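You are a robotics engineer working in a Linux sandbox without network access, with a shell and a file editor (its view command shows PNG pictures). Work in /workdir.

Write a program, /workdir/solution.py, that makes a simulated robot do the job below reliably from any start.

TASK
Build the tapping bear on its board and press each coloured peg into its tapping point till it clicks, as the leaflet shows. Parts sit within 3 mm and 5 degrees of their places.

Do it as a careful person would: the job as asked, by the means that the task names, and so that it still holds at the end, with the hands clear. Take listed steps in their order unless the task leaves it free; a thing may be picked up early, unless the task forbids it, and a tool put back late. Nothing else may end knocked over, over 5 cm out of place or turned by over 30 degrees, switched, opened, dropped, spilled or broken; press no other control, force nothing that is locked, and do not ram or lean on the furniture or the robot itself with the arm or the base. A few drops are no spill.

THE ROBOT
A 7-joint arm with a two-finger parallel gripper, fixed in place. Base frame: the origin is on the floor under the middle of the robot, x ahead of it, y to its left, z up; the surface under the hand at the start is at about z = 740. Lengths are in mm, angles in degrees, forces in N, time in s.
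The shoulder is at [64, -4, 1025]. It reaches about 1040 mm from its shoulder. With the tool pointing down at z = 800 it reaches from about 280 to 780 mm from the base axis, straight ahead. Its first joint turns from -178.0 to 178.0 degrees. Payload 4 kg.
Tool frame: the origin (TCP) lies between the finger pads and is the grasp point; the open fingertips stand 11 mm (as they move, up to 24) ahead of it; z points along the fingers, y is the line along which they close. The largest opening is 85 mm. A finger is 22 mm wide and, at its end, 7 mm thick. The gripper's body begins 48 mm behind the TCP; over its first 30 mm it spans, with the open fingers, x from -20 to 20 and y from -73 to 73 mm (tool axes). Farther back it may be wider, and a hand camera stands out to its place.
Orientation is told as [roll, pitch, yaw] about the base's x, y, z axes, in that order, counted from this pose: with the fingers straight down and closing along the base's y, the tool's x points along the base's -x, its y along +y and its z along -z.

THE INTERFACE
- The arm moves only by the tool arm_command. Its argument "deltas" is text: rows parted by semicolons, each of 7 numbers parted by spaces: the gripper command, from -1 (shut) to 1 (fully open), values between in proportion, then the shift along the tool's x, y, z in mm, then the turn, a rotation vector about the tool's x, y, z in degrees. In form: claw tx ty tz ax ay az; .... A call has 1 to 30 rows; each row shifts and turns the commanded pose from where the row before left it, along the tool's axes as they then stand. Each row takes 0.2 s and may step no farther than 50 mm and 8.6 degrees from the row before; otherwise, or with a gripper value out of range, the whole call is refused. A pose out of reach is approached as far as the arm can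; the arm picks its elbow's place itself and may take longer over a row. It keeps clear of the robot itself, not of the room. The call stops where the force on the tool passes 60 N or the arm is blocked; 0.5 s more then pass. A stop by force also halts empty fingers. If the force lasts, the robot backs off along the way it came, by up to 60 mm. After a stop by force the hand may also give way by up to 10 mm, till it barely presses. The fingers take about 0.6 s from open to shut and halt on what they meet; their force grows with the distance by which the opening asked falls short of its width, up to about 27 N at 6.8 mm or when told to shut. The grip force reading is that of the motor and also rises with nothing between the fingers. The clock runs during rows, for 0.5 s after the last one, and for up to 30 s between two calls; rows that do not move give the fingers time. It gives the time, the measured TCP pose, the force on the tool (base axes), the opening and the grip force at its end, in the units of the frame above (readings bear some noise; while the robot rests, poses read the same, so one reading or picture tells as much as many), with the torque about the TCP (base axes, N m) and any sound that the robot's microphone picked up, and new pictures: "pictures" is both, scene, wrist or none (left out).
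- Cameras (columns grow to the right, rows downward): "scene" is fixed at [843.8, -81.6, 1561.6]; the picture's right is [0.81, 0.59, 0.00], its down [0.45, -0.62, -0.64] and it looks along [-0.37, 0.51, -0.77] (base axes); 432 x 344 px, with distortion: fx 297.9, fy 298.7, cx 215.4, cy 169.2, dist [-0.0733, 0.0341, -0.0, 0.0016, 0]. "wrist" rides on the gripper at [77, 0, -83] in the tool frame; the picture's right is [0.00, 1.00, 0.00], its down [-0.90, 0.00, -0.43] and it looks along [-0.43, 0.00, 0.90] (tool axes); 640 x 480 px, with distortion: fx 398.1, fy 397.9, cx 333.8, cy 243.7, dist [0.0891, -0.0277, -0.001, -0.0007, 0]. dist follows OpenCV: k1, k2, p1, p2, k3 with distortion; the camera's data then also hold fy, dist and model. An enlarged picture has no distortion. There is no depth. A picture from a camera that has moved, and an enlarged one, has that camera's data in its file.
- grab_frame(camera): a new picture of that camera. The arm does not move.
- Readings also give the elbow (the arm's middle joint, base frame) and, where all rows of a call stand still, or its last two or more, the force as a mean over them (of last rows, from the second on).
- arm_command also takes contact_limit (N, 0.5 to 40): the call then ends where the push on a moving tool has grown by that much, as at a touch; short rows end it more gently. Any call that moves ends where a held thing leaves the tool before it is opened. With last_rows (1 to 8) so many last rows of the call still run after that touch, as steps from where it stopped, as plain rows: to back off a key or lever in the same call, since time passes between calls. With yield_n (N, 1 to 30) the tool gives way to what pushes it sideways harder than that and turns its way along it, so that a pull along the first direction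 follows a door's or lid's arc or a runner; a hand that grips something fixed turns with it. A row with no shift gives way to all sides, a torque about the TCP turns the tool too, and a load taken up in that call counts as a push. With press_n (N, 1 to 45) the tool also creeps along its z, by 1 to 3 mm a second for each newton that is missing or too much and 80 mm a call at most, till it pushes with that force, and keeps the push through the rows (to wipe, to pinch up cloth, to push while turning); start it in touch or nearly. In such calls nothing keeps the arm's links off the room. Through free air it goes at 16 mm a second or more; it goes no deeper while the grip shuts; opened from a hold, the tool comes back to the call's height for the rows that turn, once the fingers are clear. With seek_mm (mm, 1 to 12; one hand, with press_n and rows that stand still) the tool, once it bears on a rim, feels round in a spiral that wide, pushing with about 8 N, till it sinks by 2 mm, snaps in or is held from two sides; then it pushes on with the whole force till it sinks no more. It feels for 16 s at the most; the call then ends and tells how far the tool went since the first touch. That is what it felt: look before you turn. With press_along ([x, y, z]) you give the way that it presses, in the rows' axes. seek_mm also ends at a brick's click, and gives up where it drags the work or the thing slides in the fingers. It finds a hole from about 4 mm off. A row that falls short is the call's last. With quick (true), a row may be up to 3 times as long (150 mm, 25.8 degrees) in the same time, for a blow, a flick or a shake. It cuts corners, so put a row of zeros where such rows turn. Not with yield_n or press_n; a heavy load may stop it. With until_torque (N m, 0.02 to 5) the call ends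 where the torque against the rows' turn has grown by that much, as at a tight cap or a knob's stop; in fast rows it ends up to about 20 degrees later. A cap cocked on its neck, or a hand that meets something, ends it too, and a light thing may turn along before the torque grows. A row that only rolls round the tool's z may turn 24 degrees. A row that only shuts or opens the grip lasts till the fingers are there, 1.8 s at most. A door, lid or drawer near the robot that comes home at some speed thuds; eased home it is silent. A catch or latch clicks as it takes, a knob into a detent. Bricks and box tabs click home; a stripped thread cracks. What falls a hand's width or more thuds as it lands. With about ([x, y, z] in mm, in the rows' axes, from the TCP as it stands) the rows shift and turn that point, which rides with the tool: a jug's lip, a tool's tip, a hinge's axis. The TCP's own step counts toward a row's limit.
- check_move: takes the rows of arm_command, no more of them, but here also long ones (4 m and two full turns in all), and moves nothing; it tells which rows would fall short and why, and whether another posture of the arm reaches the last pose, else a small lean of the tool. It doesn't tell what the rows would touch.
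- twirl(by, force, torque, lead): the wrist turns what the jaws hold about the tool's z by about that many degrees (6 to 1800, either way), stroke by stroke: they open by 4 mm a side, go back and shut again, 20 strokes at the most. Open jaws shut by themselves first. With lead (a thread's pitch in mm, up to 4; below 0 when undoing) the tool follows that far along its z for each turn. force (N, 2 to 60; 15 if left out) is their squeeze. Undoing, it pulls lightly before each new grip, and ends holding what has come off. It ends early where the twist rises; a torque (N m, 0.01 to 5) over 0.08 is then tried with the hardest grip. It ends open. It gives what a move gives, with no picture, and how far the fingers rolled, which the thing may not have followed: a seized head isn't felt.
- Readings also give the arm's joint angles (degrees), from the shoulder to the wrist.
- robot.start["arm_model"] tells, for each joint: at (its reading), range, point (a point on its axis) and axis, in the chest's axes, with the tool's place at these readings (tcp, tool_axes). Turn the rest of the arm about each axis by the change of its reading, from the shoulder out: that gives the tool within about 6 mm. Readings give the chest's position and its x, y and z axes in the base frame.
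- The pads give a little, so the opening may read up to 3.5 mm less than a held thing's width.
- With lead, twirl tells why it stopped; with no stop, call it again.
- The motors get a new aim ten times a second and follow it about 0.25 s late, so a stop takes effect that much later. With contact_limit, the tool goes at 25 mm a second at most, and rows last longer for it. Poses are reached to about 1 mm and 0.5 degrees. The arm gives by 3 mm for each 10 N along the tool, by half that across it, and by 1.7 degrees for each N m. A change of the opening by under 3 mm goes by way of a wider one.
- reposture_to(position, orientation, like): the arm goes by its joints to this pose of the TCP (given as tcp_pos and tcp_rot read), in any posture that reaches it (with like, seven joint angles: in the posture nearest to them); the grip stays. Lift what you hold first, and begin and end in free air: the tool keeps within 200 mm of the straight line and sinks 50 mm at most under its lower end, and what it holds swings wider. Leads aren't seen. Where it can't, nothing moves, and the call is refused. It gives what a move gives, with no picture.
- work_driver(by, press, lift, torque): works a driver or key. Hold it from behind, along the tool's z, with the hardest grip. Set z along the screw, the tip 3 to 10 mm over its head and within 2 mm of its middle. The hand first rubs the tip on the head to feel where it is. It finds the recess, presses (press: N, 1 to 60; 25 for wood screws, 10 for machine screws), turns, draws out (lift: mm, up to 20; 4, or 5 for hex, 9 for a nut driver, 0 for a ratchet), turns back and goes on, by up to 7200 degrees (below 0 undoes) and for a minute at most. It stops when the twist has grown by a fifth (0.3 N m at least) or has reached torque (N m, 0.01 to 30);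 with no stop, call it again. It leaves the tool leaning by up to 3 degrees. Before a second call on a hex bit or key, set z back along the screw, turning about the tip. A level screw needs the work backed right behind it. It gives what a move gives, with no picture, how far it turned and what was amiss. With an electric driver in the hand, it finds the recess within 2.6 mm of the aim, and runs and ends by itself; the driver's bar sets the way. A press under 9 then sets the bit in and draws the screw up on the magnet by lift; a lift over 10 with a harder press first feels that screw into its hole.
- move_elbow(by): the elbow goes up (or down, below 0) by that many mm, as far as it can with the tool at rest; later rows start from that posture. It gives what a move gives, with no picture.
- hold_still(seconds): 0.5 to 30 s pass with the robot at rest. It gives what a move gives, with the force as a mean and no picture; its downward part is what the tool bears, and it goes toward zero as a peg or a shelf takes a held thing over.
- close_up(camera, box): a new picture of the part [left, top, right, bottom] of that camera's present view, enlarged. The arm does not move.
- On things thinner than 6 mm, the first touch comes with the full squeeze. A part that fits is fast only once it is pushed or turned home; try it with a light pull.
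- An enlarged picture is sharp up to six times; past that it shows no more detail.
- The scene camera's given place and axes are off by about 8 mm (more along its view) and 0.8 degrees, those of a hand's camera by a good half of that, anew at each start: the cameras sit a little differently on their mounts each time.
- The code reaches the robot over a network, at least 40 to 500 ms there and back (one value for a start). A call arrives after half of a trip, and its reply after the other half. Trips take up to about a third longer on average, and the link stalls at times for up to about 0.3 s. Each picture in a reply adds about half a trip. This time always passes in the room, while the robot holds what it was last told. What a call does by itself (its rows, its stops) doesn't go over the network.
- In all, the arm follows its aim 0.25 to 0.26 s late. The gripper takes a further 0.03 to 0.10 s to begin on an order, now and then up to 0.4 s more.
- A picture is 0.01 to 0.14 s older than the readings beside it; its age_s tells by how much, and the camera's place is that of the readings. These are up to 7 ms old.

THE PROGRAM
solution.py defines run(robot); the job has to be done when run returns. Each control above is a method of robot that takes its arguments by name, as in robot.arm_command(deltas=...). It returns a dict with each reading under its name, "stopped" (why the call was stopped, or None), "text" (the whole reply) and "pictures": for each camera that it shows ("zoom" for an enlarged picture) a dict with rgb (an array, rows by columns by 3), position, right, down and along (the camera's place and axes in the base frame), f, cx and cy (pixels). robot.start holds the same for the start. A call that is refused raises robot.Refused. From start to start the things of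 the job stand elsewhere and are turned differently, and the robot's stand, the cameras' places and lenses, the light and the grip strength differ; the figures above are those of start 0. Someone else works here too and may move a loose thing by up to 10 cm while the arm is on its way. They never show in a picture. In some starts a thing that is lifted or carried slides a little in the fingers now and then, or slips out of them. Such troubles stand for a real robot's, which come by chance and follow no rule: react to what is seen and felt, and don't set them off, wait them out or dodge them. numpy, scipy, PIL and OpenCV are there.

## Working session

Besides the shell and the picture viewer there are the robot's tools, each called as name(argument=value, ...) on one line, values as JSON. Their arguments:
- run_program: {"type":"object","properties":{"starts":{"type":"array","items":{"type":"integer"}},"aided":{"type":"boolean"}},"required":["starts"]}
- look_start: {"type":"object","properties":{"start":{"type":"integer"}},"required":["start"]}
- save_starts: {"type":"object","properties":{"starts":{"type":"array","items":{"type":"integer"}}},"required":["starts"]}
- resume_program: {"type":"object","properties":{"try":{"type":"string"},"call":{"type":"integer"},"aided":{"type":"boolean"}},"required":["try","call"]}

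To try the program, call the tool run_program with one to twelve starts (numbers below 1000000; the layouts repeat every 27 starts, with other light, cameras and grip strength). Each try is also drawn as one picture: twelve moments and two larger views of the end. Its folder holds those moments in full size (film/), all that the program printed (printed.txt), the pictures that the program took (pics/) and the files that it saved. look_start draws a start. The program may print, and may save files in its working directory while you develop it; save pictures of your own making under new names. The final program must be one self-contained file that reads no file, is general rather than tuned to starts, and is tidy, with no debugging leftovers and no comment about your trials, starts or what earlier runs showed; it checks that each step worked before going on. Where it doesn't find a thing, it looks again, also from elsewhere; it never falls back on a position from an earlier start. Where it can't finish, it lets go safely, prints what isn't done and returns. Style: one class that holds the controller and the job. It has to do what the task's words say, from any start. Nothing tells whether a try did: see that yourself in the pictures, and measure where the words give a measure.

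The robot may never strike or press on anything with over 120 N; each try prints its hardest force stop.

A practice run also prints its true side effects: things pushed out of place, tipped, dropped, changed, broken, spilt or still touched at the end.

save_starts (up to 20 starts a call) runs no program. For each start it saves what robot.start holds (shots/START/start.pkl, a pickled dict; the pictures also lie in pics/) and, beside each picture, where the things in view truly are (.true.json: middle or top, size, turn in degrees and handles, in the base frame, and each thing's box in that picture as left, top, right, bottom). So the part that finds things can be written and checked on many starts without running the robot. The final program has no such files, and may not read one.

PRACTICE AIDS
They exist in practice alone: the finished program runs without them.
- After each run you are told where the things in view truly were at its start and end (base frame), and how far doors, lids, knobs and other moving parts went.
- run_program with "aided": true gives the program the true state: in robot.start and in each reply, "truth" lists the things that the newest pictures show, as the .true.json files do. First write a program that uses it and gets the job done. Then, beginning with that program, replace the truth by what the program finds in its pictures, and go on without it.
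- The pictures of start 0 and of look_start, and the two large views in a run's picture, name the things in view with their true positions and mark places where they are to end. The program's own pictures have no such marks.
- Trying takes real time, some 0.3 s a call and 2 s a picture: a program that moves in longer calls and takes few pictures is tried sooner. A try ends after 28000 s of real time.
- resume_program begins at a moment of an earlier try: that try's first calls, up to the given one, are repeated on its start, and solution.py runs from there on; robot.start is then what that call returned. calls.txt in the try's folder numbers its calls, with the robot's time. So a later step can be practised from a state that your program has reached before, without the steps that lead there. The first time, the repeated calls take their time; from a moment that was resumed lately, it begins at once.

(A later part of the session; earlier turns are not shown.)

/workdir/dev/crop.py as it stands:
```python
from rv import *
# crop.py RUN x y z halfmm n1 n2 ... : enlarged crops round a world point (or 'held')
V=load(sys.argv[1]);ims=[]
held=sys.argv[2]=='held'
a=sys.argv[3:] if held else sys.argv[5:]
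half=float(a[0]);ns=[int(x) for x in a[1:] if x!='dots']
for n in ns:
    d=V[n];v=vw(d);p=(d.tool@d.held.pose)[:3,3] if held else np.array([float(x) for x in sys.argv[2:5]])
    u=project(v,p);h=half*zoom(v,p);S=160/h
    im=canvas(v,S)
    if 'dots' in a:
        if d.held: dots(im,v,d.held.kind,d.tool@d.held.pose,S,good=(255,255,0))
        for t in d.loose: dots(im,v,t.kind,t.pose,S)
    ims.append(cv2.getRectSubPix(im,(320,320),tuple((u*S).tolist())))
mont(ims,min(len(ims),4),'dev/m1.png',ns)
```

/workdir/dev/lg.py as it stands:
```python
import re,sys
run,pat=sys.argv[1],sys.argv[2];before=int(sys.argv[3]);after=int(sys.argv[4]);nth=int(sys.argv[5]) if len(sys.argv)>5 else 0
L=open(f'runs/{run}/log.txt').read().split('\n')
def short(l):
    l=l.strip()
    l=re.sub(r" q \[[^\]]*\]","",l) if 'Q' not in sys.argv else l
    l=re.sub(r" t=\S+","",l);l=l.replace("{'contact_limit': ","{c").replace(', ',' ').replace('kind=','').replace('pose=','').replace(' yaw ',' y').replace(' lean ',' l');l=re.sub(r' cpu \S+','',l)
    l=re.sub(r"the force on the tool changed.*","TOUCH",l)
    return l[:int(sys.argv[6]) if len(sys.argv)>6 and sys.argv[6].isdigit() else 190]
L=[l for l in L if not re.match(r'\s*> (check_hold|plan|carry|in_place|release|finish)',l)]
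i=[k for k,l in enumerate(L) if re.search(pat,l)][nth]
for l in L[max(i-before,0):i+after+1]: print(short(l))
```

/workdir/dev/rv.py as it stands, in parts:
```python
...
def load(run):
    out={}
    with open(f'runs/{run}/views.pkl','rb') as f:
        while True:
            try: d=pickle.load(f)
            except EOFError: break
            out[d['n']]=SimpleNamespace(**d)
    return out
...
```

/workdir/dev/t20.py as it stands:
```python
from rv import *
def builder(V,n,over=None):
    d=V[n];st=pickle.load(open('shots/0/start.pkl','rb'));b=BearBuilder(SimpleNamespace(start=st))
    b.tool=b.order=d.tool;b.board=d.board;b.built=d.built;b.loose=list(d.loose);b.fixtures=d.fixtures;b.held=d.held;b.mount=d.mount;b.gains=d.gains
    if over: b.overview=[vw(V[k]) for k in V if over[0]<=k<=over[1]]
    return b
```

```bash
cd /workdir; python dev/lg.py 021_start131 "^ *# 305 " 0 75 0 150 | grep -v "^> press\|^< press"
```

```text
# 305 arm 5  [319.7 488.9 808.1] [0.0 8.1 -119.8] F [-0.21 -0.1 0.03] w 15.0
held [-1.35  0.   22.84] [ 0.2 -8.1 -0. ]
< plan {grip={yellow tool=[321.0 489.0 782.6 y60.0 l172.0] [-1.4 0.0 22.8 y-179.8 l171.9] width=14.80 lean=0.00 cost=0.16 opening=23.80} goal=[629.0 3
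> insert_peg 8 [629.0 389.8 780.0 y-117.2 l0.0]
> fit_in [629.0 389.8 780.0 y-117.2 l0.0] 10.00 fn
# 306 arm 19  [466.4 296.3 836.7] [0.0 7.9 -117.2] F [0.05 -0.31 -0.1] w 15.0
DROP yellow [  -3.46 -104.48   73.89]
# 307 arm 2  [466.4 296.3 836.7] [0.0 7.9 -117.2] F [-0.11 0.02 0.25] w 22.7
# 308 arm 4  [466.5 296.3 836.7] [0.0 7.9 -117.2] F [0.08 0.03 0.06] w 22.7
! fit_in RuntimeError('DROPPED')
! insert_peg RuntimeError('DROPPED')
! advance RuntimeError('DROPPED')
> back_off
# 309 arm 3  [465.1 295.5 849.9] [0.0 7.9 -117.2] F [-0.6 0.8 -0.6] w 0.1
> advance 8
> locate 8
# 310 arm 10  [449.7 240.0 850.0] [-0.1 5.0 -171.3] F [-0.2 0.45 -0.05] w 85.1
# 311 arm 15  [409.5 284.4 845.8] [0.0 10.2 -96.2] F [0.16 0.09 -0.54] w 85.1
# 312 arm 6  [417.0 263.2 845.6] [-0.1 9.9 -121.1] F [-0.1 -0.31 -0.43] w 85.1
# 313 arm 6  [435.1 246.0 843.7] [-0.2 10.0 -146.4] F [0.45 -0.25 -0.18] w 85.1
> survey 0.00
# 314 arm 13  [705.6 -3.6 1012.6] [0.2 25.1 -179.7] F [0.66 -0.42 -0.05] w 85.1
# 315 arm 2  [706.9 -1.2 1012.7] [0.2 25.1 -179.7] F [-0.3 0.3 0.1] w 85.1
# 316 arm 7  [560.0 126.7 1014.0] [0.0 25.0 -166.0] F [-0.84 -0.01 0.15] w 85.1
# 317 arm 7  [419.0 252.2 1011.6] [0.2 24.9 -145.1] F [-0.46 0.5 -0.02] w 85.1
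# 318 arm 7  [280.4 375.0 1015.0] [-0.2 25.3 -120.7] F [-0.19 0.4 0.17] w 85.1
# 319 arm 7  [145.0 505.0 1011.7] [0.1 24.8 -99.7] F [-0.51 0.75 0.01] w 85.1
# 320 arm 8  [291.8 676.6 1014.5] [-0.2 25.2 -109.2] F [0.35 0.47 0.01] w 85.1
# 321 arm 7  [435.0 546.1 1013.2] [0.2 24.9 -124.2] F [0.35 -0.56 0.05] w 85.1
# 322 arm 7  [574.4 418.4 1010.8] [-0.1 24.8 -140.7] F [0.02 -0.58 0.0] w 85.1
# 323 arm 7  [717.8 291.2 1013.2] [-0.2 25.2 -156.1] F [0.56 -0.39 0.13] w 85.1
# 324 arm 8  [890.3 169.9 1005.1] [0.0 40.2 -168.3] F [0.31 -0.03 0.18] w 85.1
{block [604.5 102.9 740.0 y135.1 l0.0] share=1.00 support=0.90 merit=0.90}
{purple [803.3 156.3 760.0 y0.0 l0.0] share=1.00 support=0.98 merit=0.86}
{pink [488.5 147.8 760.0 y0.0 l0.0] share=1.00 support=0.88 merit=0.86}
{blue [731.8 191.7 760.0 y0.0 l0.0] share=1.00 support=0.93 merit=0.85}
{white [716.3 138.2 760.0 y0.0 l0.0] share=1.00 support=0.81 merit=0.82}
{green [511.0 101.6 760.0 y0.0 l0.0] share=1.00 support=0.78 merit=0.72}
{yellow [506.6 116.0 747.4 y177.7 l90.0] share=1.00 support=0.71 merit=0.71}
# 325 arm 13  [497.2 60.4 844.2] [0.1 10.0 -172.2] F [-0.52 -0.2 -0.58] w 85.1
# 326 arm 14  [448.9 120.8 835.7] [0.0 20.3 -97.7] F [-0.06 0.22 0.06] w 85.1
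# 327 arm 4  [477.8 91.8 834.5] [-0.1 19.9 -103.0] F [0.36 -0.09 0.19] w 85.1
# 328 arm 12  [457.2 85.5 850.8] [-0.1 5.0 -168.2] F [0.05 -0.02 -0.11] w 85.1
< locate {yellow [506.6 116.1 747.4 y178.5 l90.0] share=1.00 support=0.85 merit=0.78}
> draw_out {yellow [506.6 116.1 747.4 y178.5 l90.0] share=1.00 support=0.85 merit=0.78}
# 329 arm 11  [503.5 123.4 798.8] [0.1 -0.1 135.3] F [0.57 -0.01 -0.01] w 0.2
# 330 arm 5 {c3.0} [504.5 123.2 785.6] [0.1 -0.1 134.8] F [-0.13 0.0 0.02] w 0.2
# 331 arm 3  [504.9 123.3 781.5] [0.1 -0.1 134.8] F [0.3 -0.06 0.05] w 0.2
# 332 arm 3  [504.9 123.2 778.6] [0.1 -0.1 134.8] F [-0.5 0.34 0.32] w 0.2
# 333 arm 3  [505.2 123.8 778.5] [0.0 0.0 134.8] F [-1.6 0.42 5.54] w 0.2
# 334 arm 5 {'press_n': 3.0} [501.1 129.8 779.1] [-0.2 0.1 134.8] F [2.4 0.5 3.0] w 0.2
# 335 arm 7  [498.9 129.2 821.9] [-0.2 0.2 134.8] F [0.22 -0.07 0.13] w 0.2
> advance 8
> locate 8
# 336 arm 21  [449.1 118.8 834.3] [-0.2 19.8 -97.3] F [-0.22 -0.12 0.22] w 85.0
# 337 arm 14  [497.1 60.3 844.1] [-0.2 10.0 -171.9] F [-0.34 -0.07 -0.17] w 85.0
# 338 arm 4  [457.3 83.4 850.8] [0.0 5.1 -167.8] F [-0.65 -0.05 -0.08] w 85.0
# 339 arm 12  [477.4 90.5 834.6] [0.1 20.1 -102.8] F [-0.13 0.35 -0.04] w 85.0
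< locate {yellow [505.9 119.7 747.4 y178.1 l90.0] share=1.00 support=1.00 merit=0.85}
> draw_out {yellow [505.9 119.7 747.4 y178.1 l90.0] share=1.00 support=1.00 merit=0.85}
# 340 arm 14  [509.8 129.5 797.2] [9.0 0.0 -164.9] F [-0.21 -0.03 -0.23] w 0.0
# 341 arm 5 {c3.0} [509.7 130.0 782.0] [9.0 0.0 -164.9] F [0.08 0.16 -0.37] w 0.0
# 342 arm 3  [510.1 130.3 779.0] [9.0 0.0 -164.9] F [0.2 0.27 -0.2] w 0.0
# 343 arm 3  [510.4 130.6 777.5] [9.0 0.0 -164.9] F [-0.76 0.19 2.99] w 0.0
# 344 arm 15 {'press_n': 3.0} [478.0 122.3 778.7] [9.0 0.3 -164.8] F [1.5 0.7 4.9] w 0.0
# 345 arm 7  [477.9 120.9 821.6] [8.8 -0.2 -164.9] F [-0.17 0.02 0.57] w 0.0
> advance 8
> locate 8
# 346 arm 13  [448.8 122.2 835.3] [-0.1 20.0 -97.1] F [-0.32 0.22 0.21] w 85.1
# 347 arm 14  [496.7 64.0 844.8] [0.0 9.9 -171.8] F [0.05 -0.19 -0.36] w 85.1
< locate {yellow [494.6 116.5 747.4 y-176.3 l90.0] share=1.00 support=0.83 merit=0.77}
< plan {grip={yellow tool=[500.0 110.9 764.9 y93.7 l180.0] [6.0 -5.0 17.5 y-90.0 l90.0] width=30.00 lean=90.00 cost=21.53 opening=39.00} goal=[655.1 1
```

```bash
cd /workdir; python dev/lg.py 021_start131 "^ *# 347 " 0 22 0 170 | grep -v "^> press\|^< press"; python dev/crop.py 021_start131 505 110 750 50 327 336 339 346 347 348 352
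```

```text
# 347 arm 14  [496.7 64.0 844.8] [0.0 9.9 -171.8] F [0.05 -0.19 -0.36] w 85.1
< locate {yellow [494.6 116.5 747.4 y-176.3 l90.0] share=1.00 support=0.83 merit=0.77}
< plan {grip={yellow tool=[500.0 110.9 764.9 y93.7 l180.0] [6.0 -5.0 17.5 y-90.0 l90.0] width=30.00 lean=90.00 cost=21.53 opening=39.00} goal=[655.1 187.3 747.4 y107.8 l9
> pick {yellow [494.6 116.5 747.4 y-176.3 l90.0] share=1.00 support=0.83 merit=0.77} {yellow tool=[500.0 110.9 764.9 y93.7 l180.0] [6.0 -5.0 17.5 y-90.0 l90.0] width=30.0
# 348 arm 15  [499.8 110.5 808.5] [-0.3 -0.1 -86.5] F [0.0 -0.13 0.03] w 38.9
= refind {yellow [494.5 116.6 747.4 y-176.3 l90.0] share=1.00 support=0.91}
# 349 arm 10 {c4.0} [500.0 111.1 771.8] [-0.3 -0.1 -86.5] F [0.04 -0.07 -0.38] w 38.9
# 350 arm 4 {c4.0} [500.1 110.9 764.7] [-0.3 -0.1 -86.5] F [-0.05 0.01 0.06] w 38.9
# 351 arm 2  [500.1 110.9 764.7] [-0.3 -0.1 -86.5] F [0.06 0.36 0.19] w 30.4
# 352 arm 5  [500.4 110.5 790.2] [-0.3 -0.1 -86.5] F [-0.39 0.1 0.43] w 30.4 ['heard: thud'] thud
held [ 6.03 -5.   17.32] [ 90.1   0.2 -90.3]
< plan {grip={yellow tool=[500.0 110.9 764.9 y93.7 l180.0] [6.0 -5.0 17.3 y71.6 l89.7] width=30.00 lean=90.00 cost=21.53 opening=39.00} goal=[655.1 187.3 747.4 y107.8 l90
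> put_down [655.1 187.3 747.4 y107.8 l90.0]
# 353 arm 17  [651.6 180.5 784.5] [-0.1 0.1 -162.5] F [0.49 0.12 -0.46] w 30.4
held [ 6.03 -5.   17.32] [ 90.1   0.2 -90.3]
< carry view353
# 354 arm 6 {c3.0} [650.3 181.5 768.5] [-0.1 0.1 -162.5] F [-0.06 0.17 -0.28] w 30.4
# 355 arm 3  [650.6 181.5 765.5] [-0.1 0.1 -162.5] F [0.2 -0.17 0.18] w 30.4
# 356 arm 3  [651.2 180.8 764.6] [-0.3 -0.2 -162.4] F [-1.51 -0.31 3.3] w 30.4
# 357 arm 3  [650.4 181.0 764.6] [-0.3 -0.2 -162.4] F [0.18 -0.1 0.32] w 30.4
# 358 arm 2  [650.4 181.0 764.6] [-0.3 -0.2 -162.4] F [-0.2 0.02 0.02] w 38.6
```

View /workdir/dev/m1.png

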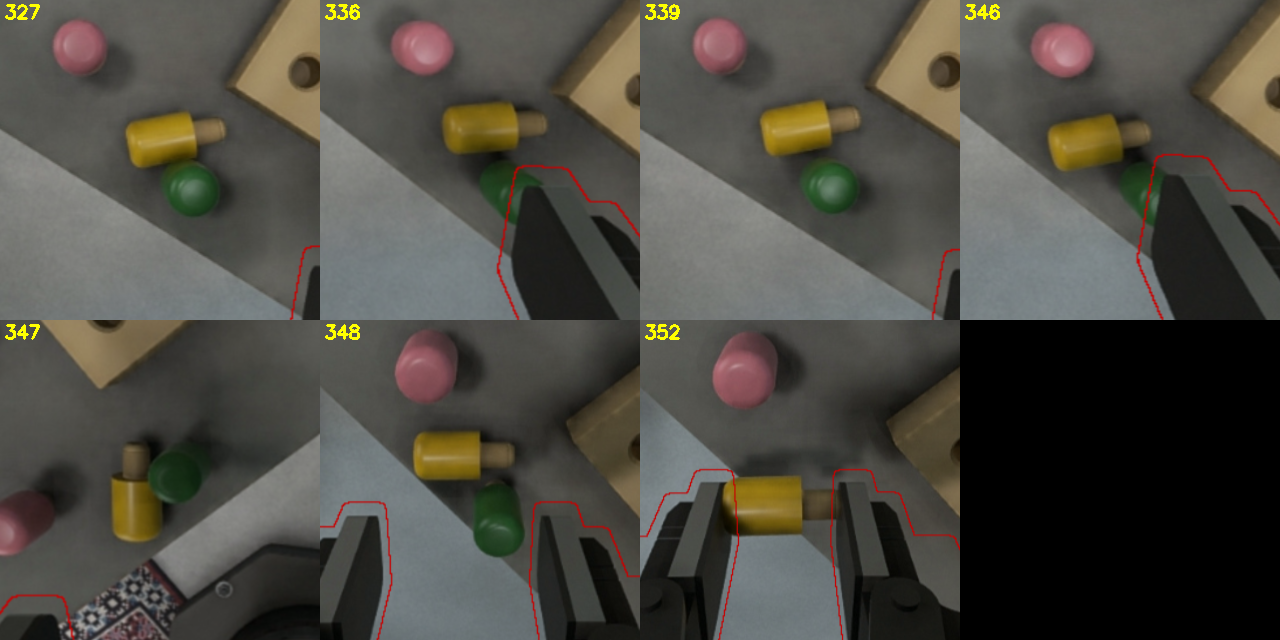

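```bash
cd /workdir; python dev/lg.py 021_start131 "DROP pink" 0 110 1 150 | grep -v "^> press\|^< press\|^#" | head -70
```

```text
DROP pink [-22.5  -64.71  73.7 ]
! fit_in RuntimeError('DROPPED')
! insert_peg RuntimeError('DROPPED')
! advance RuntimeError('DROPPED')
> back_off
> advance 12
> locate 12
< locate {pink [479.9 339.3 802.0 y0.0 l0.0] share=1.00 support=0.97 merit=0.90}
< plan {grip={pink tool=[479.9 339.3 823.3 y45.0 l180.0] [0.0 0.0 21.3 y-180.0 l180.0] width=14.80 lean=0.00 cost=0.04 opening=23.80} goal=[517.1 377.
> pick {pink [479.9 339.3 802.0 y0.0 l0.0] share=1.00 support=0.97 merit=0.90} {pink tool=[479.9 339.3 823.3 y45.0 l180.0] [0.0 0.0 21.3 y-180.0 l180.
= refind {pink [479.6 339.2 802.0 y0.0 l0.0] share=1.00 support=0.93}
held [-0.3  0.  21.3] [0.1 0.1 0.1]
< plan {grip={pink tool=[479.9 339.3 823.3 y45.0 l180.0] [-0.3 0.0 21.3 y-179.9 l179.9] width=14.80 lean=0.00 cost=0.04 opening=23.80} goal=[517.1 377
> insert_peg 12 [517.1 377.3 780.0 y-132.2 l0.0]
> fit_in [517.1 377.3 780.0 y-132.2 l0.0] 10.00 fn
> aim [517.1 377.3 780.0 y-132.2 l0.0] 27.00
held [-0.3  0.  21.3] [0.1 0.1 0.1]
< carry view805
< aim [516.8 377.0 801.6 y47.9 l179.9]
aimed (0.79 0.62 [-0.54 -0.62  0.29])
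> advance 13
> locate 13
! locate RuntimeError('the white is not to be seen')
! advance RuntimeError('the white is not to be seen')
TROUBLE white the white is not to be seen
> back_off
> advance 13
> locate 13
< locate {white [73.5 497.1 747.4 y-136.0 l90.0] share=1.00 support=0.42 merit=0.54}
< plan {grip={white tool=[73.5 497.1 765.7 y44.0 l180.0] [0.0 0.0 18.3 y180.0 l90.0] width=14.80 lean=90.00 cost=0.30 opening=23.80} goal=[235.2 528.2
> pick {white [73.5 497.1 747.4 y-136.0 l90.0] share=1.00 support=0.42 merit=0.54} {white tool=[73.5 497.1 765.7 y44.0 l180.0] [0.0 0.0 18.3 y180.0 l9
= refind {white [73.5 497.1 747.4 y-136.0 l90.0] share=1.00 support=0.66}
! pick RuntimeError('the fingers missed the white')
! advance RuntimeError('the fingers missed the white')
TROUBLE white the fingers missed the white
> back_off
> advance 13
> locate 13
< locate {white [70.0 500.5 747.4 y-134.7 l90.0] share=1.00 support=0.41 merit=0.54}
< plan {grip={white tool=[70.0 500.5 765.7 y45.3 l180.0] [0.0 0.0 18.3 y180.0 l90.0] width=14.80 lean=90.00 cost=0.29 opening=23.80} goal=[235.2 528.2
> pick {white [70.0 500.5 747.4 y-134.7 l90.0] share=1.00 support=0.41 merit=0.54} {white tool=[70.0 500.5 765.7 y45.3 l180.0] [0.0 0.0 18.3 y180.0 l9
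```

```bash
cd /workdir; python dev/lg.py 021_start131 "> advance 13" 0 48 0 110 | grep -v "^> press\|^< press"; cat > dev/t28.py <<'P'
from rv import *
V=load('021_start131')
last=None
for n in sorted(V):
    w=[t for t in V[n].loose if t.kind=='white']
    s=[(np.round(t.pose[:3,3]/4).tolist(),round(t.merit,1)) for t in w]
    if s!=last: print(n,[(t.pose[:3,3],round(t.merit,2)) for t in w])
    last=s
P
python dev/t28.py
```

```text
> advance 13
> locate 13
# 816 arm 9  [342.7 159.6 851.1] [0.0 4.9 -150.1] F [-0.7 -0.42 0.42] w 85.1
# 817 arm 8  [273.8 223.6 850.7] [0.1 5.0 -109.1] F [-0.08 0.45 -0.11] w 85.1
# 818 arm 7  [343.2 206.8 840.4] [0.0 15.1 -76.2] F [0.3 0.0 -0.04] w 85.1
# 819 arm 15  [301.0 206.7 849.8] [-0.2 5.1 -164.1] F [-0.47 0.07 -0.21] w 85.1
# 820 arm 4  [265.0 226.6 850.7] [0.0 5.0 -156.4] F [-0.21 0.39 0.05] w 85.1
# 821 arm 8  [194.9 285.6 849.2] [0.3 4.9 -115.4] F [-0.09 0.26 0.11] w 85.1
# 822 arm 10  [283.6 270.6 840.0] [0.1 15.1 -61.8] F [-0.15 0.09 0.38] w 85.1
# 823 arm 21  [242.0 292.4 839.6] [-0.2 15.0 170.5] F [0.47 -0.2 0.13] w 85.1
# 824 arm 9  [216.8 266.3 851.8] [-0.1 4.9 -145.1] F [-0.13 -0.71 0.05] w 85.1
# 825 arm 8  [152.3 333.9 850.7] [-0.1 4.9 -105.5] F [-0.19 0.11 -0.01] w 85.1
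# 826 arm 4  [203.0 299.6 850.8] [0.1 5.0 -91.3] F [0.19 -0.2 0.38] w 85.1
# 827 arm 15  [187.8 333.8 839.4] [0.3 14.9 -177.9] F [-0.14 0.25 0.07] w 85.1
# 828 arm 3  [179.7 344.1 840.4] [-0.2 15.0 -176.6] F [0.18 0.38 0.05] w 85.1
# 829 arm 14  [118.2 371.7 850.2] [-0.2 4.9 -98.9] F [0.13 -0.12 -0.18] w 85.1
# 830 arm 3  [146.5 343.5 852.1] [-0.1 4.9 -103.9] F [0.56 -0.49 -0.09] w 85.1
# 831 arm 11  [227.8 343.6 836.8] [0.0 20.2 -50.4] F [-0.13 0.01 0.3] w 85.1
# 832 arm 20  [156.0 373.5 834.5] [0.1 20.2 -170.1] F [-0.06 -0.4 0.21] w 85.1
# 833 arm 14  [90.0 406.0 850.7] [0.0 5.1 -94.3] F [-0.01 -0.19 -0.25] w 85.1
# 834 arm 4  [118.9 376.7 850.7] [0.1 5.1 -98.7] F [0.03 -0.18 -0.3] w 85.1
# 835 arm 11  [196.6 380.9 834.6] [0.0 20.0 -44.4] F [0.05 0.09 0.19] w 85.1
# 836 arm 20  [122.9 403.7 835.2] [-0.1 19.8 -164.4] F [-0.22 -0.45 -0.01] w 85.1
# 837 arm 13  [61.0 447.9 844.5] [0.1 9.9 -90.2] F [-0.2 0.24 -0.25] w 85.1
# 838 arm 4  [89.0 409.5 850.0] [-0.2 5.0 -93.9] F [0.06 -0.5 0.18] w 85.1
# 839 arm 11  [166.3 417.7 835.4] [0.2 19.9 -39.4] F [-0.22 -0.06 -0.05] w 85.1
# 840 arm 17  [92.2 438.8 832.3] [-0.1 24.8 -137.0] F [0.07 -0.24 -0.04] w 85.1
# 841 arm 10  [18.2 495.7 844.4] [0.2 10.0 -85.3] F [-0.05 0.67 0.65] w 85.1
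# 842 arm 4  [48.2 465.9 843.8] [-0.1 10.0 -88.7] F [0.04 -0.14 0.24] w 85.1
# 843 arm 9  [48.1 454.0 840.3] [0.1 14.9 -132.8] F [0.15 -0.17 -0.18] w 85.1
! locate RuntimeError('the white is not to be seen')
! advance RuntimeError('the white is not to be seen')
TROUBLE white the white is not to be seen
> back_off
# 844 arm 2  [47.1 453.5 850.0] [0.1 14.9 -132.7] F [0.0 0.8 0.7] w 85.1
> advance 13
> locate 13
# 845 arm 9  [36.2 472.2 845.8] [0.0 10.1 -87.0] F [-0.35 0.38 0.37] w 85.1
# 846 arm 13  [95.9 425.5 836.3] [0.1 20.1 -159.7] F [0.08 0.09 -0.27] w 85.1
# 847 arm 6  [79.3 445.9 832.4] [-0.1 24.8 -135.3] F [0.16 -0.16 -0.09] w 85.1
# 848 arm 9  [66.2 441.8 845.1] [0.1 9.9 -90.7] F [0.07 -0.04 0.11] w 85.1
< locate {white [73.5 497.1 747.4 y-136.0 l90.0] share=1.00 support=0.42 merit=0.54}
< plan {grip={white tool=[73.5 497.1 765.7 y44.0 l180.0] [0.0 0.0 18.3 y180.0 l90.0] width=14.80 lean=90.00 co
> pick {white [73.5 497.1 747.4 y-136.0 l90.0] share=1.00 support=0.42 merit=0.54} {white tool=[73.5 497.1 765
# 849 arm 9  [73.1 496.8 810.4] [-0.1 -0.1 -136.1] F [0.2 0.09 -0.18] w 23.6
= refind {white [73.5 497.1 747.4 y-136.0 l90.0] share=1.00 support=0.66}
# 850 arm 10 {c4.0} [73.8 497.0 773.4] [-0.1 -0.1 -136.1] F [-0.02 -0.37 -0.14] w 23.6
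# 851 arm 4 {c4.0} [74.2 496.6 765.7] [-0.1 -0.1 -136.1] F [0.0 0.18 -0.36] w 23.6
# 852 arm 2  [74.2 496.6 765.7] [-0.1 -0.1 -136.1] F [0.0 0.11 0.0] w 0.1
4 []
21 [(array([716.65, 137.88, 760.  ]), np.float64(0.82))]
144 [(array([716.65, 137.88, 760.  ]), np.float64(0.72))]
158 [(array([716.58, 137.77, 760.  ]), np.float64(0.64))]
171 [(array([715.97, 137.46, 760.  ]), np.float64(0.77))]
173 [(array([716.47, 137.12, 760.  ]), np.float64(0.87))]
187 [(array([716.38, 137.65, 760.  ]), np.float64(0.78))]
189 [(array([716.6 , 137.41, 760.  ]), np.float64(0.91))]
202 [(array([716.6 , 137.41, 760.  ]), np.float64(0.81))]
242 [(array([716.6 , 137.41, 760.  ]), np.float64(0.71))]
286 [(array([716.6 , 137.41, 760.  ]), np.float64(0.61))]
301 [(array([716.6 , 137.41, 760.  ]), np.float64(0.51))]
312 [(array([271.51, 309.98, 747.4 ]), np.float64(0.5))]
325 [(array([716.27, 138.23, 760.  ]), np.float64(0.82))]
336 [(array([716.27, 138.23, 760.  ]), np.float64(0.72))]
346 [(array([716.27, 138.23, 760.  ]), np.float64(0.62))]
362 [(array([716.64, 137.61, 760.  ]), np.float64(0.8))]
364 [(array([716.76, 137.35, 760.  ]), np.float64(0.92))]
378 [(array([716.33, 137.41, 760.  ]), np.float64(0.8))]
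380 [(array([716.52, 137.35, 760.  ]), np.float64(0.92))]
410 [(array([716.41, 137.98, 760.  ]), np.float64(0.75))]
421 [(array([716.77, 137.43, 760.  ]), np.float64(0.73))]
431 [(array([716.05, 138.07, 760.  ]), np.float64(0.83))]
443 [(array([716.4, 138.1, 760. ]), np.float64(0.73))]
453 [(array([716.31, 137.9 , 760.  ]), np.float64(0.83))]
474 [(array([716.32, 138.15, 760.  ]), np.float64(0.83))]
485 [(array([716.59, 137.63, 760.  ]), np.float64(0.74))]
495 [(array([716.63, 138.39, 760.  ]), np.float64(0.8))]
506 [(array([716.36, 137.77, 760.  ]), np.float64(0.74))]
516 [(array([716.38, 138.19, 760.  ]), np.float64(0.83))]
527 [(array([716.4 , 137.31, 760.  ]), np.float64(0.75))]
537 [(array([716.2 , 138.28, 760.  ]), np.float64(0.84))]
548 [(array([716.5 , 137.85, 760.  ]), np.float64(0.72))]
558 [(array([716.31, 138.03, 760.  ]), np.float64(0.79))]
569 [(array([716.15, 137.56, 760.  ]), np.float64(0.76))]
579 [(array([716.31, 138.21, 760.  ]), np.float64(0.85))]
590 [(array([716.53, 137.72, 760.  ]), np.float64(0.72))]
600 [(array([716.22, 138.19, 760.  ]), np.float64(0.8))]
611 [(array([716.53, 137.83, 760.  ]), np.float64(0.72))]
621 [(array([716.6 , 138.04, 760.  ]), np.float64(0.83))]
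632 [(array([716.44, 137.89, 760.  ]), np.float64(0.74))]
642 [(array([716.45, 137.79, 760.  ]), np.float64(0.8))]
653 [(array([716.33, 137.53, 760.  ]), np.float64(0.73))]
655 [(array([716.26, 137.11, 760.  ]), np.float64(0.76))]
657 [(array([716.09, 137.24, 760.  ]), np.float64(0.74))]
679 [(array([716.09, 137.24, 760.  ]), np.float64(0.64))]
712 [(array([716.09, 137.24, 760.  ]), np.float64(0.54))]
728 [(array([716.09, 137.24, 760.  ]), np.float64(0.44))]
743 [(array([148.99, 429.77, 747.4 ]), np.float64(0.45))]
745 [(array([173.02, 407.17, 760.  ]), np.float64(0.45))]
756 [(array([294.96, 287.63, 747.4 ]), np.float64(0.52))]
789 [(array([468.34, 261.53, 774.  ]), np.float64(0.43))]
800 [(array([349.48, 242.03, 760.  ]), np.float64(0.43))]
818 [(array([278.55, 298.73, 760.  ]), np.float64(0.44))]
820 [(array([276.42, 301.08, 760.  ]), np.float64(0.55))]
822 [(array([222.18, 353.36, 760.  ]), np.float64(0.48))]
826 [(array([182.14, 393.65, 760.  ]), np.float64(0.51))]
828 [(array([181.35, 394.26, 760.  ]), np.float64(0.49))]
830 [(array([146.17, 427.07, 760.  ]), np.float64(0.43))]
832 [(array([147.54, 427.97, 760.  ]), np.float64(0.52))]
834 [(array([197.49, 376.67, 760.  ]), np.float64(0.48))]
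836 [(array([113.45, 462.38, 760.  ]), np.float64(0.52))]
838 [(array([ 65.01, 510.28, 760.  ]), np.float64(0.58))]
842 [(array([ 56.91, 513.85, 747.4 ]), np.float64(0.54))]
845 [(array([ 84.86, 486.6 , 747.4 ]), np.float64(0.55))]
847 [(array([ 72.73, 497.03, 747.4 ]), np.float64(0.44))]
849 [(array([ 73.5 , 497.07, 747.4 ]), np.float64(0.54))]
857 [(array([ 63.31, 507.35, 747.4 ]), np.float64(0.55))]
859 [(array([ 48.97, 521.29, 747.4 ]), np.float64(0.56))]
861 [(array([123.27, 447.33, 747.4 ]), np.float64(0.45))]
863 [(array([ 69.96, 500.53, 747.4 ]), np.float64(0.54))]
871 [(array([ 59.22, 511.5 , 747.4 ]), np.float64(0.56))]
873 [(array([ 48.54, 521.69, 747.4 ]), np.float64(0.55))]
875 [(array([ 48.35, 522.06, 747.4 ]), np.float64(0.53))]
877 [(array([ 66.19, 504.31, 747.4 ]), np.float64(0.54))]
885 [(array([ 52.48, 518.01, 747.4 ]), np.float64(0.55))]
887 [(array([ 59.45, 511.  , 747.4 ]), np.float64(0.54))]
895 [(array([ 58.  , 512.58, 747.4 ]), np.float64(0.53))]
897 [(array([ 78.89, 491.65, 747.4 ]), np.float64(0.55))]
905 [(array([ 47.55, 522.57, 747.4 ]), np.float64(0.57))]
907 [(array([ 51.9, 518.4, 747.4]), np.float64(0.55))]
909 [(array([125.02, 448.59, 760.  ]), np.float64(0.45))]
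911 [(array([ 72.71, 498.01, 747.4 ]), np.float64(0.55))]
919 [(array([ 41.76, 528.82, 747.4 ]), np.float64(0.56))]
921 [(array([ 65.84, 504.8 , 747.4 ]), np.float64(0.55))]
929 [(array([ 37.9 , 532.69, 747.4 ]), np.float64(0.55))]
931 [(array([ 60.78, 509.77, 747.4 ]), np.float64(0.57))]
939 [(array([ 74.19, 467.54, 760.  ]), np.float64(0.43))]
941 [(array([ 81.75, 488.87, 747.4 ]), np.float64(0.54))]
949 [(array([ 72.29, 498.14, 747.4 ]), np.float64(0.55))]
951 [(array([ 56.85, 513.44, 747.4 ]), np.float64(0.54))]
953 [(array([ 53.05, 517.37, 747.4 ]), np.float64(0.54))]
955 [(array([ 52.86, 517.59, 747.4 ]), np.float64(0.55))]
963 [(array([125.22, 447.93, 760.  ]), np.float64(0.45))]
965 [(array([ 69.48, 501.3 , 747.4 ]), np.float64(0.53))]
```

```bash
cd /workdir; grep -h "< locate {kind=white" runs/01[4-9]*/log.txt runs/02*/log.txt | sed 's/.*pose=//; s/cpu.*//; s/share=1.00//' | awk '{print $3,$7,$8,$9}' | sort | uniq -c | sort -k5 | awk '{printf "%s|", $0} END {print ""}' | sed 's/  */ /g; s/support=/s/g; s/merit=/m/g; s/}//g'; python dev/rv.py 021_start131 818 837 848; cat dev/t23.py
```

```text
 1 760.0 0.0] s0.94 m0.46| 1 747.4 90.0] s0.38 m0.53| 1 747.4 90.0] s0.43 m0.54| 2 747.4 90.0] s0.41 m0.54| 2 747.4 90.0] s0.42 m0.54| 1 747.4 90.0] s0.46 m0.55| 3 747.4 90.0] s0.44 m0.55| 1 747.4 90.0] s0.51 m0.57| 1 760.0 0.0] s0.90 m0.70| 1 747.4 90.0] s0.75 m0.71| 1 760.0 0.0] s0.90 m0.71| 1 760.0 0.0] s0.96 m0.71| 1 760.0 0.0] s0.84 m0.72| 1 760.0 0.0] s0.87 m0.72| 1 761.4 90.0] s0.85 m0.72| 1 747.4 90.0] s0.85 m0.73| 1 760.0 0.0] s0.98 m0.73| 1 760.0 0.0] s0.92 m0.74| 1 747.4 90.0] s0.87 m0.75| 1 760.0 0.0] s0.94 m0.75| 1 760.0 0.0] s0.87 m0.76| 1 760.0 0.0] s0.91 m0.76| 1 747.4 90.0] s0.91 m0.77| 1 747.4 90.0] s0.84 m0.78| 1 760.0 0.0] s0.93 m0.78| 1 760.0 0.0] s0.88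 m0.79| 1 760.0 0.0] s0.92 m0.79| 1 760.0 0.0] s0.96 m0.79| 1 760.0 0.0] s0.93 m0.80| 1 760.0 0.0] s0.93 m0.81| 1 760.0 0.0] s0.92 m0.82| 1 760.0 0.0] s0.98 m0.82| 1 790.0 0.0] s0.95 m0.82| 1 760.0 0.0] s0.98 m0.83| 1 777.4 90.0] s0.97 m0.83| 1 760.0 0.0] s0.94 m0.84| 1 760.0 0.0] s0.96 m0.84| 1 774.0 0.0] s0.93 m0.84| 1 760.0 0.0] s0.98 m0.87| 1 760.0 0.0] s1.00 m0.87| 1 760.0 0.0] s0.90 score=0.80| 1 747.4 90.0] s0.85 score=0.81| 2 747.4 90.0] s0.89 score=0.81| 1 747.4 90.0] s0.85 score=0.82| 1 760.0 0.0] s0.66 score=0.82| 2 747.4 90.0] s0.86 score=0.82| 2 747.4 90.0] s0.87 score=0.82| 2 747.4 90.0] s0.88 score=0.82| 2 747.4 90.0] s0.89 score=0.82| 2 747.4 90.0] s0.91 score=0.82| 3 747.4 90.0] s0.90 score=0.82| 1 760.0 0.0] s1.00 score=0.89|
# regression of the peg search on recorded tries
from t20 import *
import re
def cases(run):
    L=open(f'runs/{run}/log.txt').read().split('\n');V=load(run);last=[];out=[];sv=None
    for i,l in enumerate(L):
        m=re.match(r'\s*# (\d+) ',l)
        if m and int(m[1]) in V: last.append(int(m[1]))
        if sv is None and re.match(r'\s*> survey',l): sv=[len(last)]
        if sv and len(sv)==1 and '> locate' in l: sv.append(len(last))
        m=re.match(r'\s*< locate \{kind=(\w+) pose=\[(\S+) (\S+) (\S+) yaw \S+ lean ([\d.]+)',l)
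        if m and m[1] in POINTS and any('> check_hold' in x for x in L[i:i+14]): out.append((m[1],np.array([float(m[k]) for k in (2,3,4)]),float(m[5]),last[-2:]))
    return V,out,last[sv[0]:sv[1]]
if __name__=='__main__':
  for run in sys.argv[1:]:
    V,C,sv=cases(run);o=[];first={}
    if run=='014_start41': C.append(('yellow',np.array([589,20,750.]),180,[192,193]));C.append(('yellow',np.array([589,20,750.]),180,[202,203]));C.append(('yellow',np.array([589,20,750.]),180,[129,12]))
    if run=='014_start47': C.append(('white',np.array([533.7,306.4,747.4]),90,[299,300]))
    for k,p,ln,ns in C:
        first.setdefault(k,(p,ln));b=builder(V,ns[-1]);vs=[vw(V[n]) for n in ns];b.loose=[t for t in b.loose if t.kind!=k];b.identify(vs,[k])
        t=[t for t in b.loose if t.kind==k]
        if not t: o.append(k[:3]+':NONE');continue
        t=t[0];e=np.linalg.norm(t.pose[:3,3]-p);o.append(f'{k[:3]}:{t.merit:.2f}'+(f'!e{e:.1f}' if e>.8 else '')+('!LEAN' if abs(lean(t.pose)-ln)>5 else ''))
    print(run[4:],'close',' '.join(o));o=[]
    b=builder(V,sv[-1]);b.loose=[];b.identify([vw(V[n]) for n in sv],ALL_KINDS)
    for k in POINTS:
        t=[t for t in b.loose if t.kind==k]
        if not t: o.append(k[:3]+':NONE');continue
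        t=t[0];e=np.linalg.norm(t.pose[:3,3]-first[k][0]) if k in first else -1
        o.append(f'{k[:3]}:{t.merit:.2f}'+(f'!e{e:.0f}' if e>2 else '?' if e<0 else '')+('!LEAN' if k in first and abs(lean(t.pose)-first[k][1])>5 else ''))
    print('     survey',' '.join(o),flush=True)
```

View /workdir/dev/m1.png

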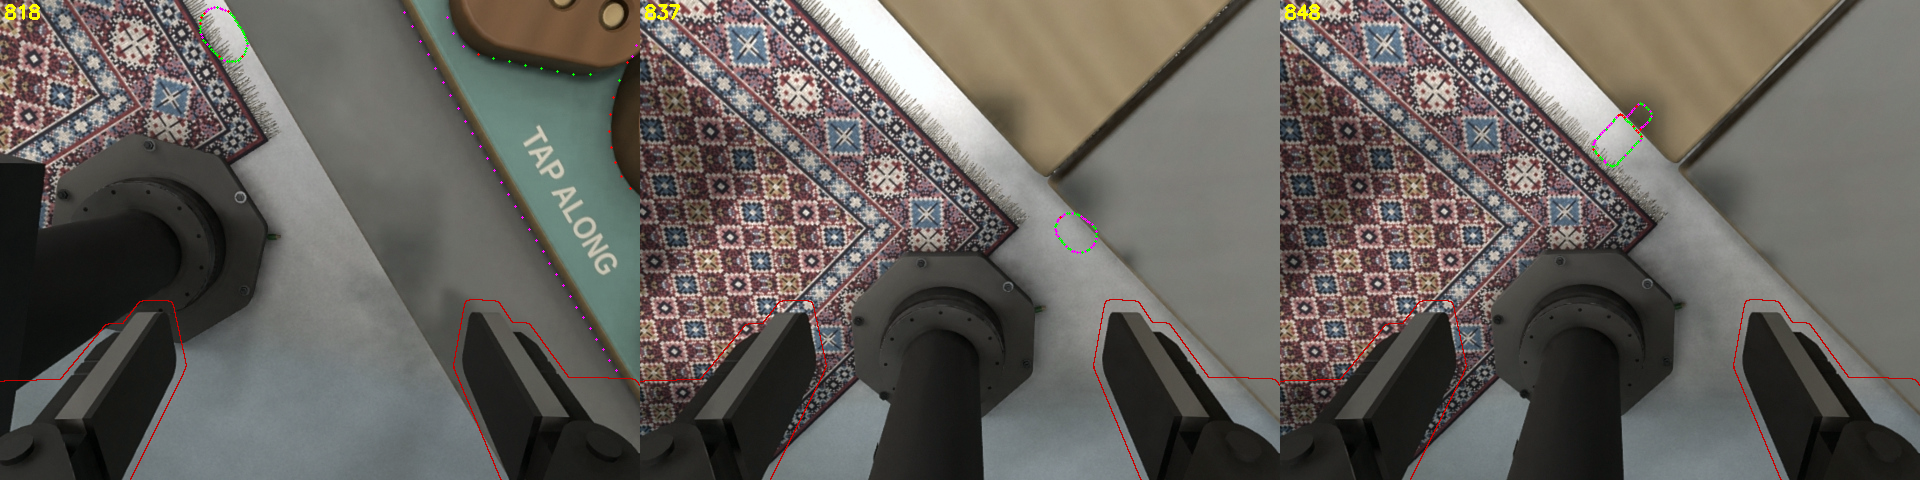

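```bash
cd /workdir; python dev/lg.py 021_start132 "> draw_out" 1 62 0 130 | grep  "draw_out\|press_n\|< press"; python dev/crop.py 021_start132 $(grep -m1 "> draw_out" runs/021_start132/log.txt | sed 's/.*pose=\[//' | awk '{print $1,$2,$3}') 55 232 240 248 256 264 265
```

```text
> draw_out {orange [431.1 398.6 761.4 y73.7 l90.0] share=1.00 support=0.79 merit=0.76}
< press 0.42
# 237 arm 15 {'press_n': 3.0} [430.0 366.8 788.4] [-9.2 9.2 -90.1] F [0.1 -0.5 1.2] w 0.0
> draw_out {orange [431.4 395.2 761.4 y55.5 l90.0] share=1.00 support=0.74 merit=0.73}
< press 0.51
# 245 arm 15 {'press_n': 3.0} [431.5 360.3 786.1] [-8.9 17.8 -89.9] F [0.1 0.6 0.0] w 0.1
> draw_out {orange [427.0 397.9 761.4 y38.9 l90.0] share=1.00 support=0.83 merit=0.75}
< press 0.14
# 253 arm 15 {'press_n': 3.0} [432.2 362.9 788.2] [0.1 18.3 -90.0] F [0.6 -1.1 3.4] w 0.0
> draw_out {orange [435.5 386.6 761.4 y24.0 l90.0] share=1.00 support=0.92 merit=0.82}
< press -0.04
# 261 arm 15 {'press_n': 3.0} [431.7 355.5 791.5] [0.0 9.0 -90.0] F [2.0 0.2 3.1] w 0.0
```

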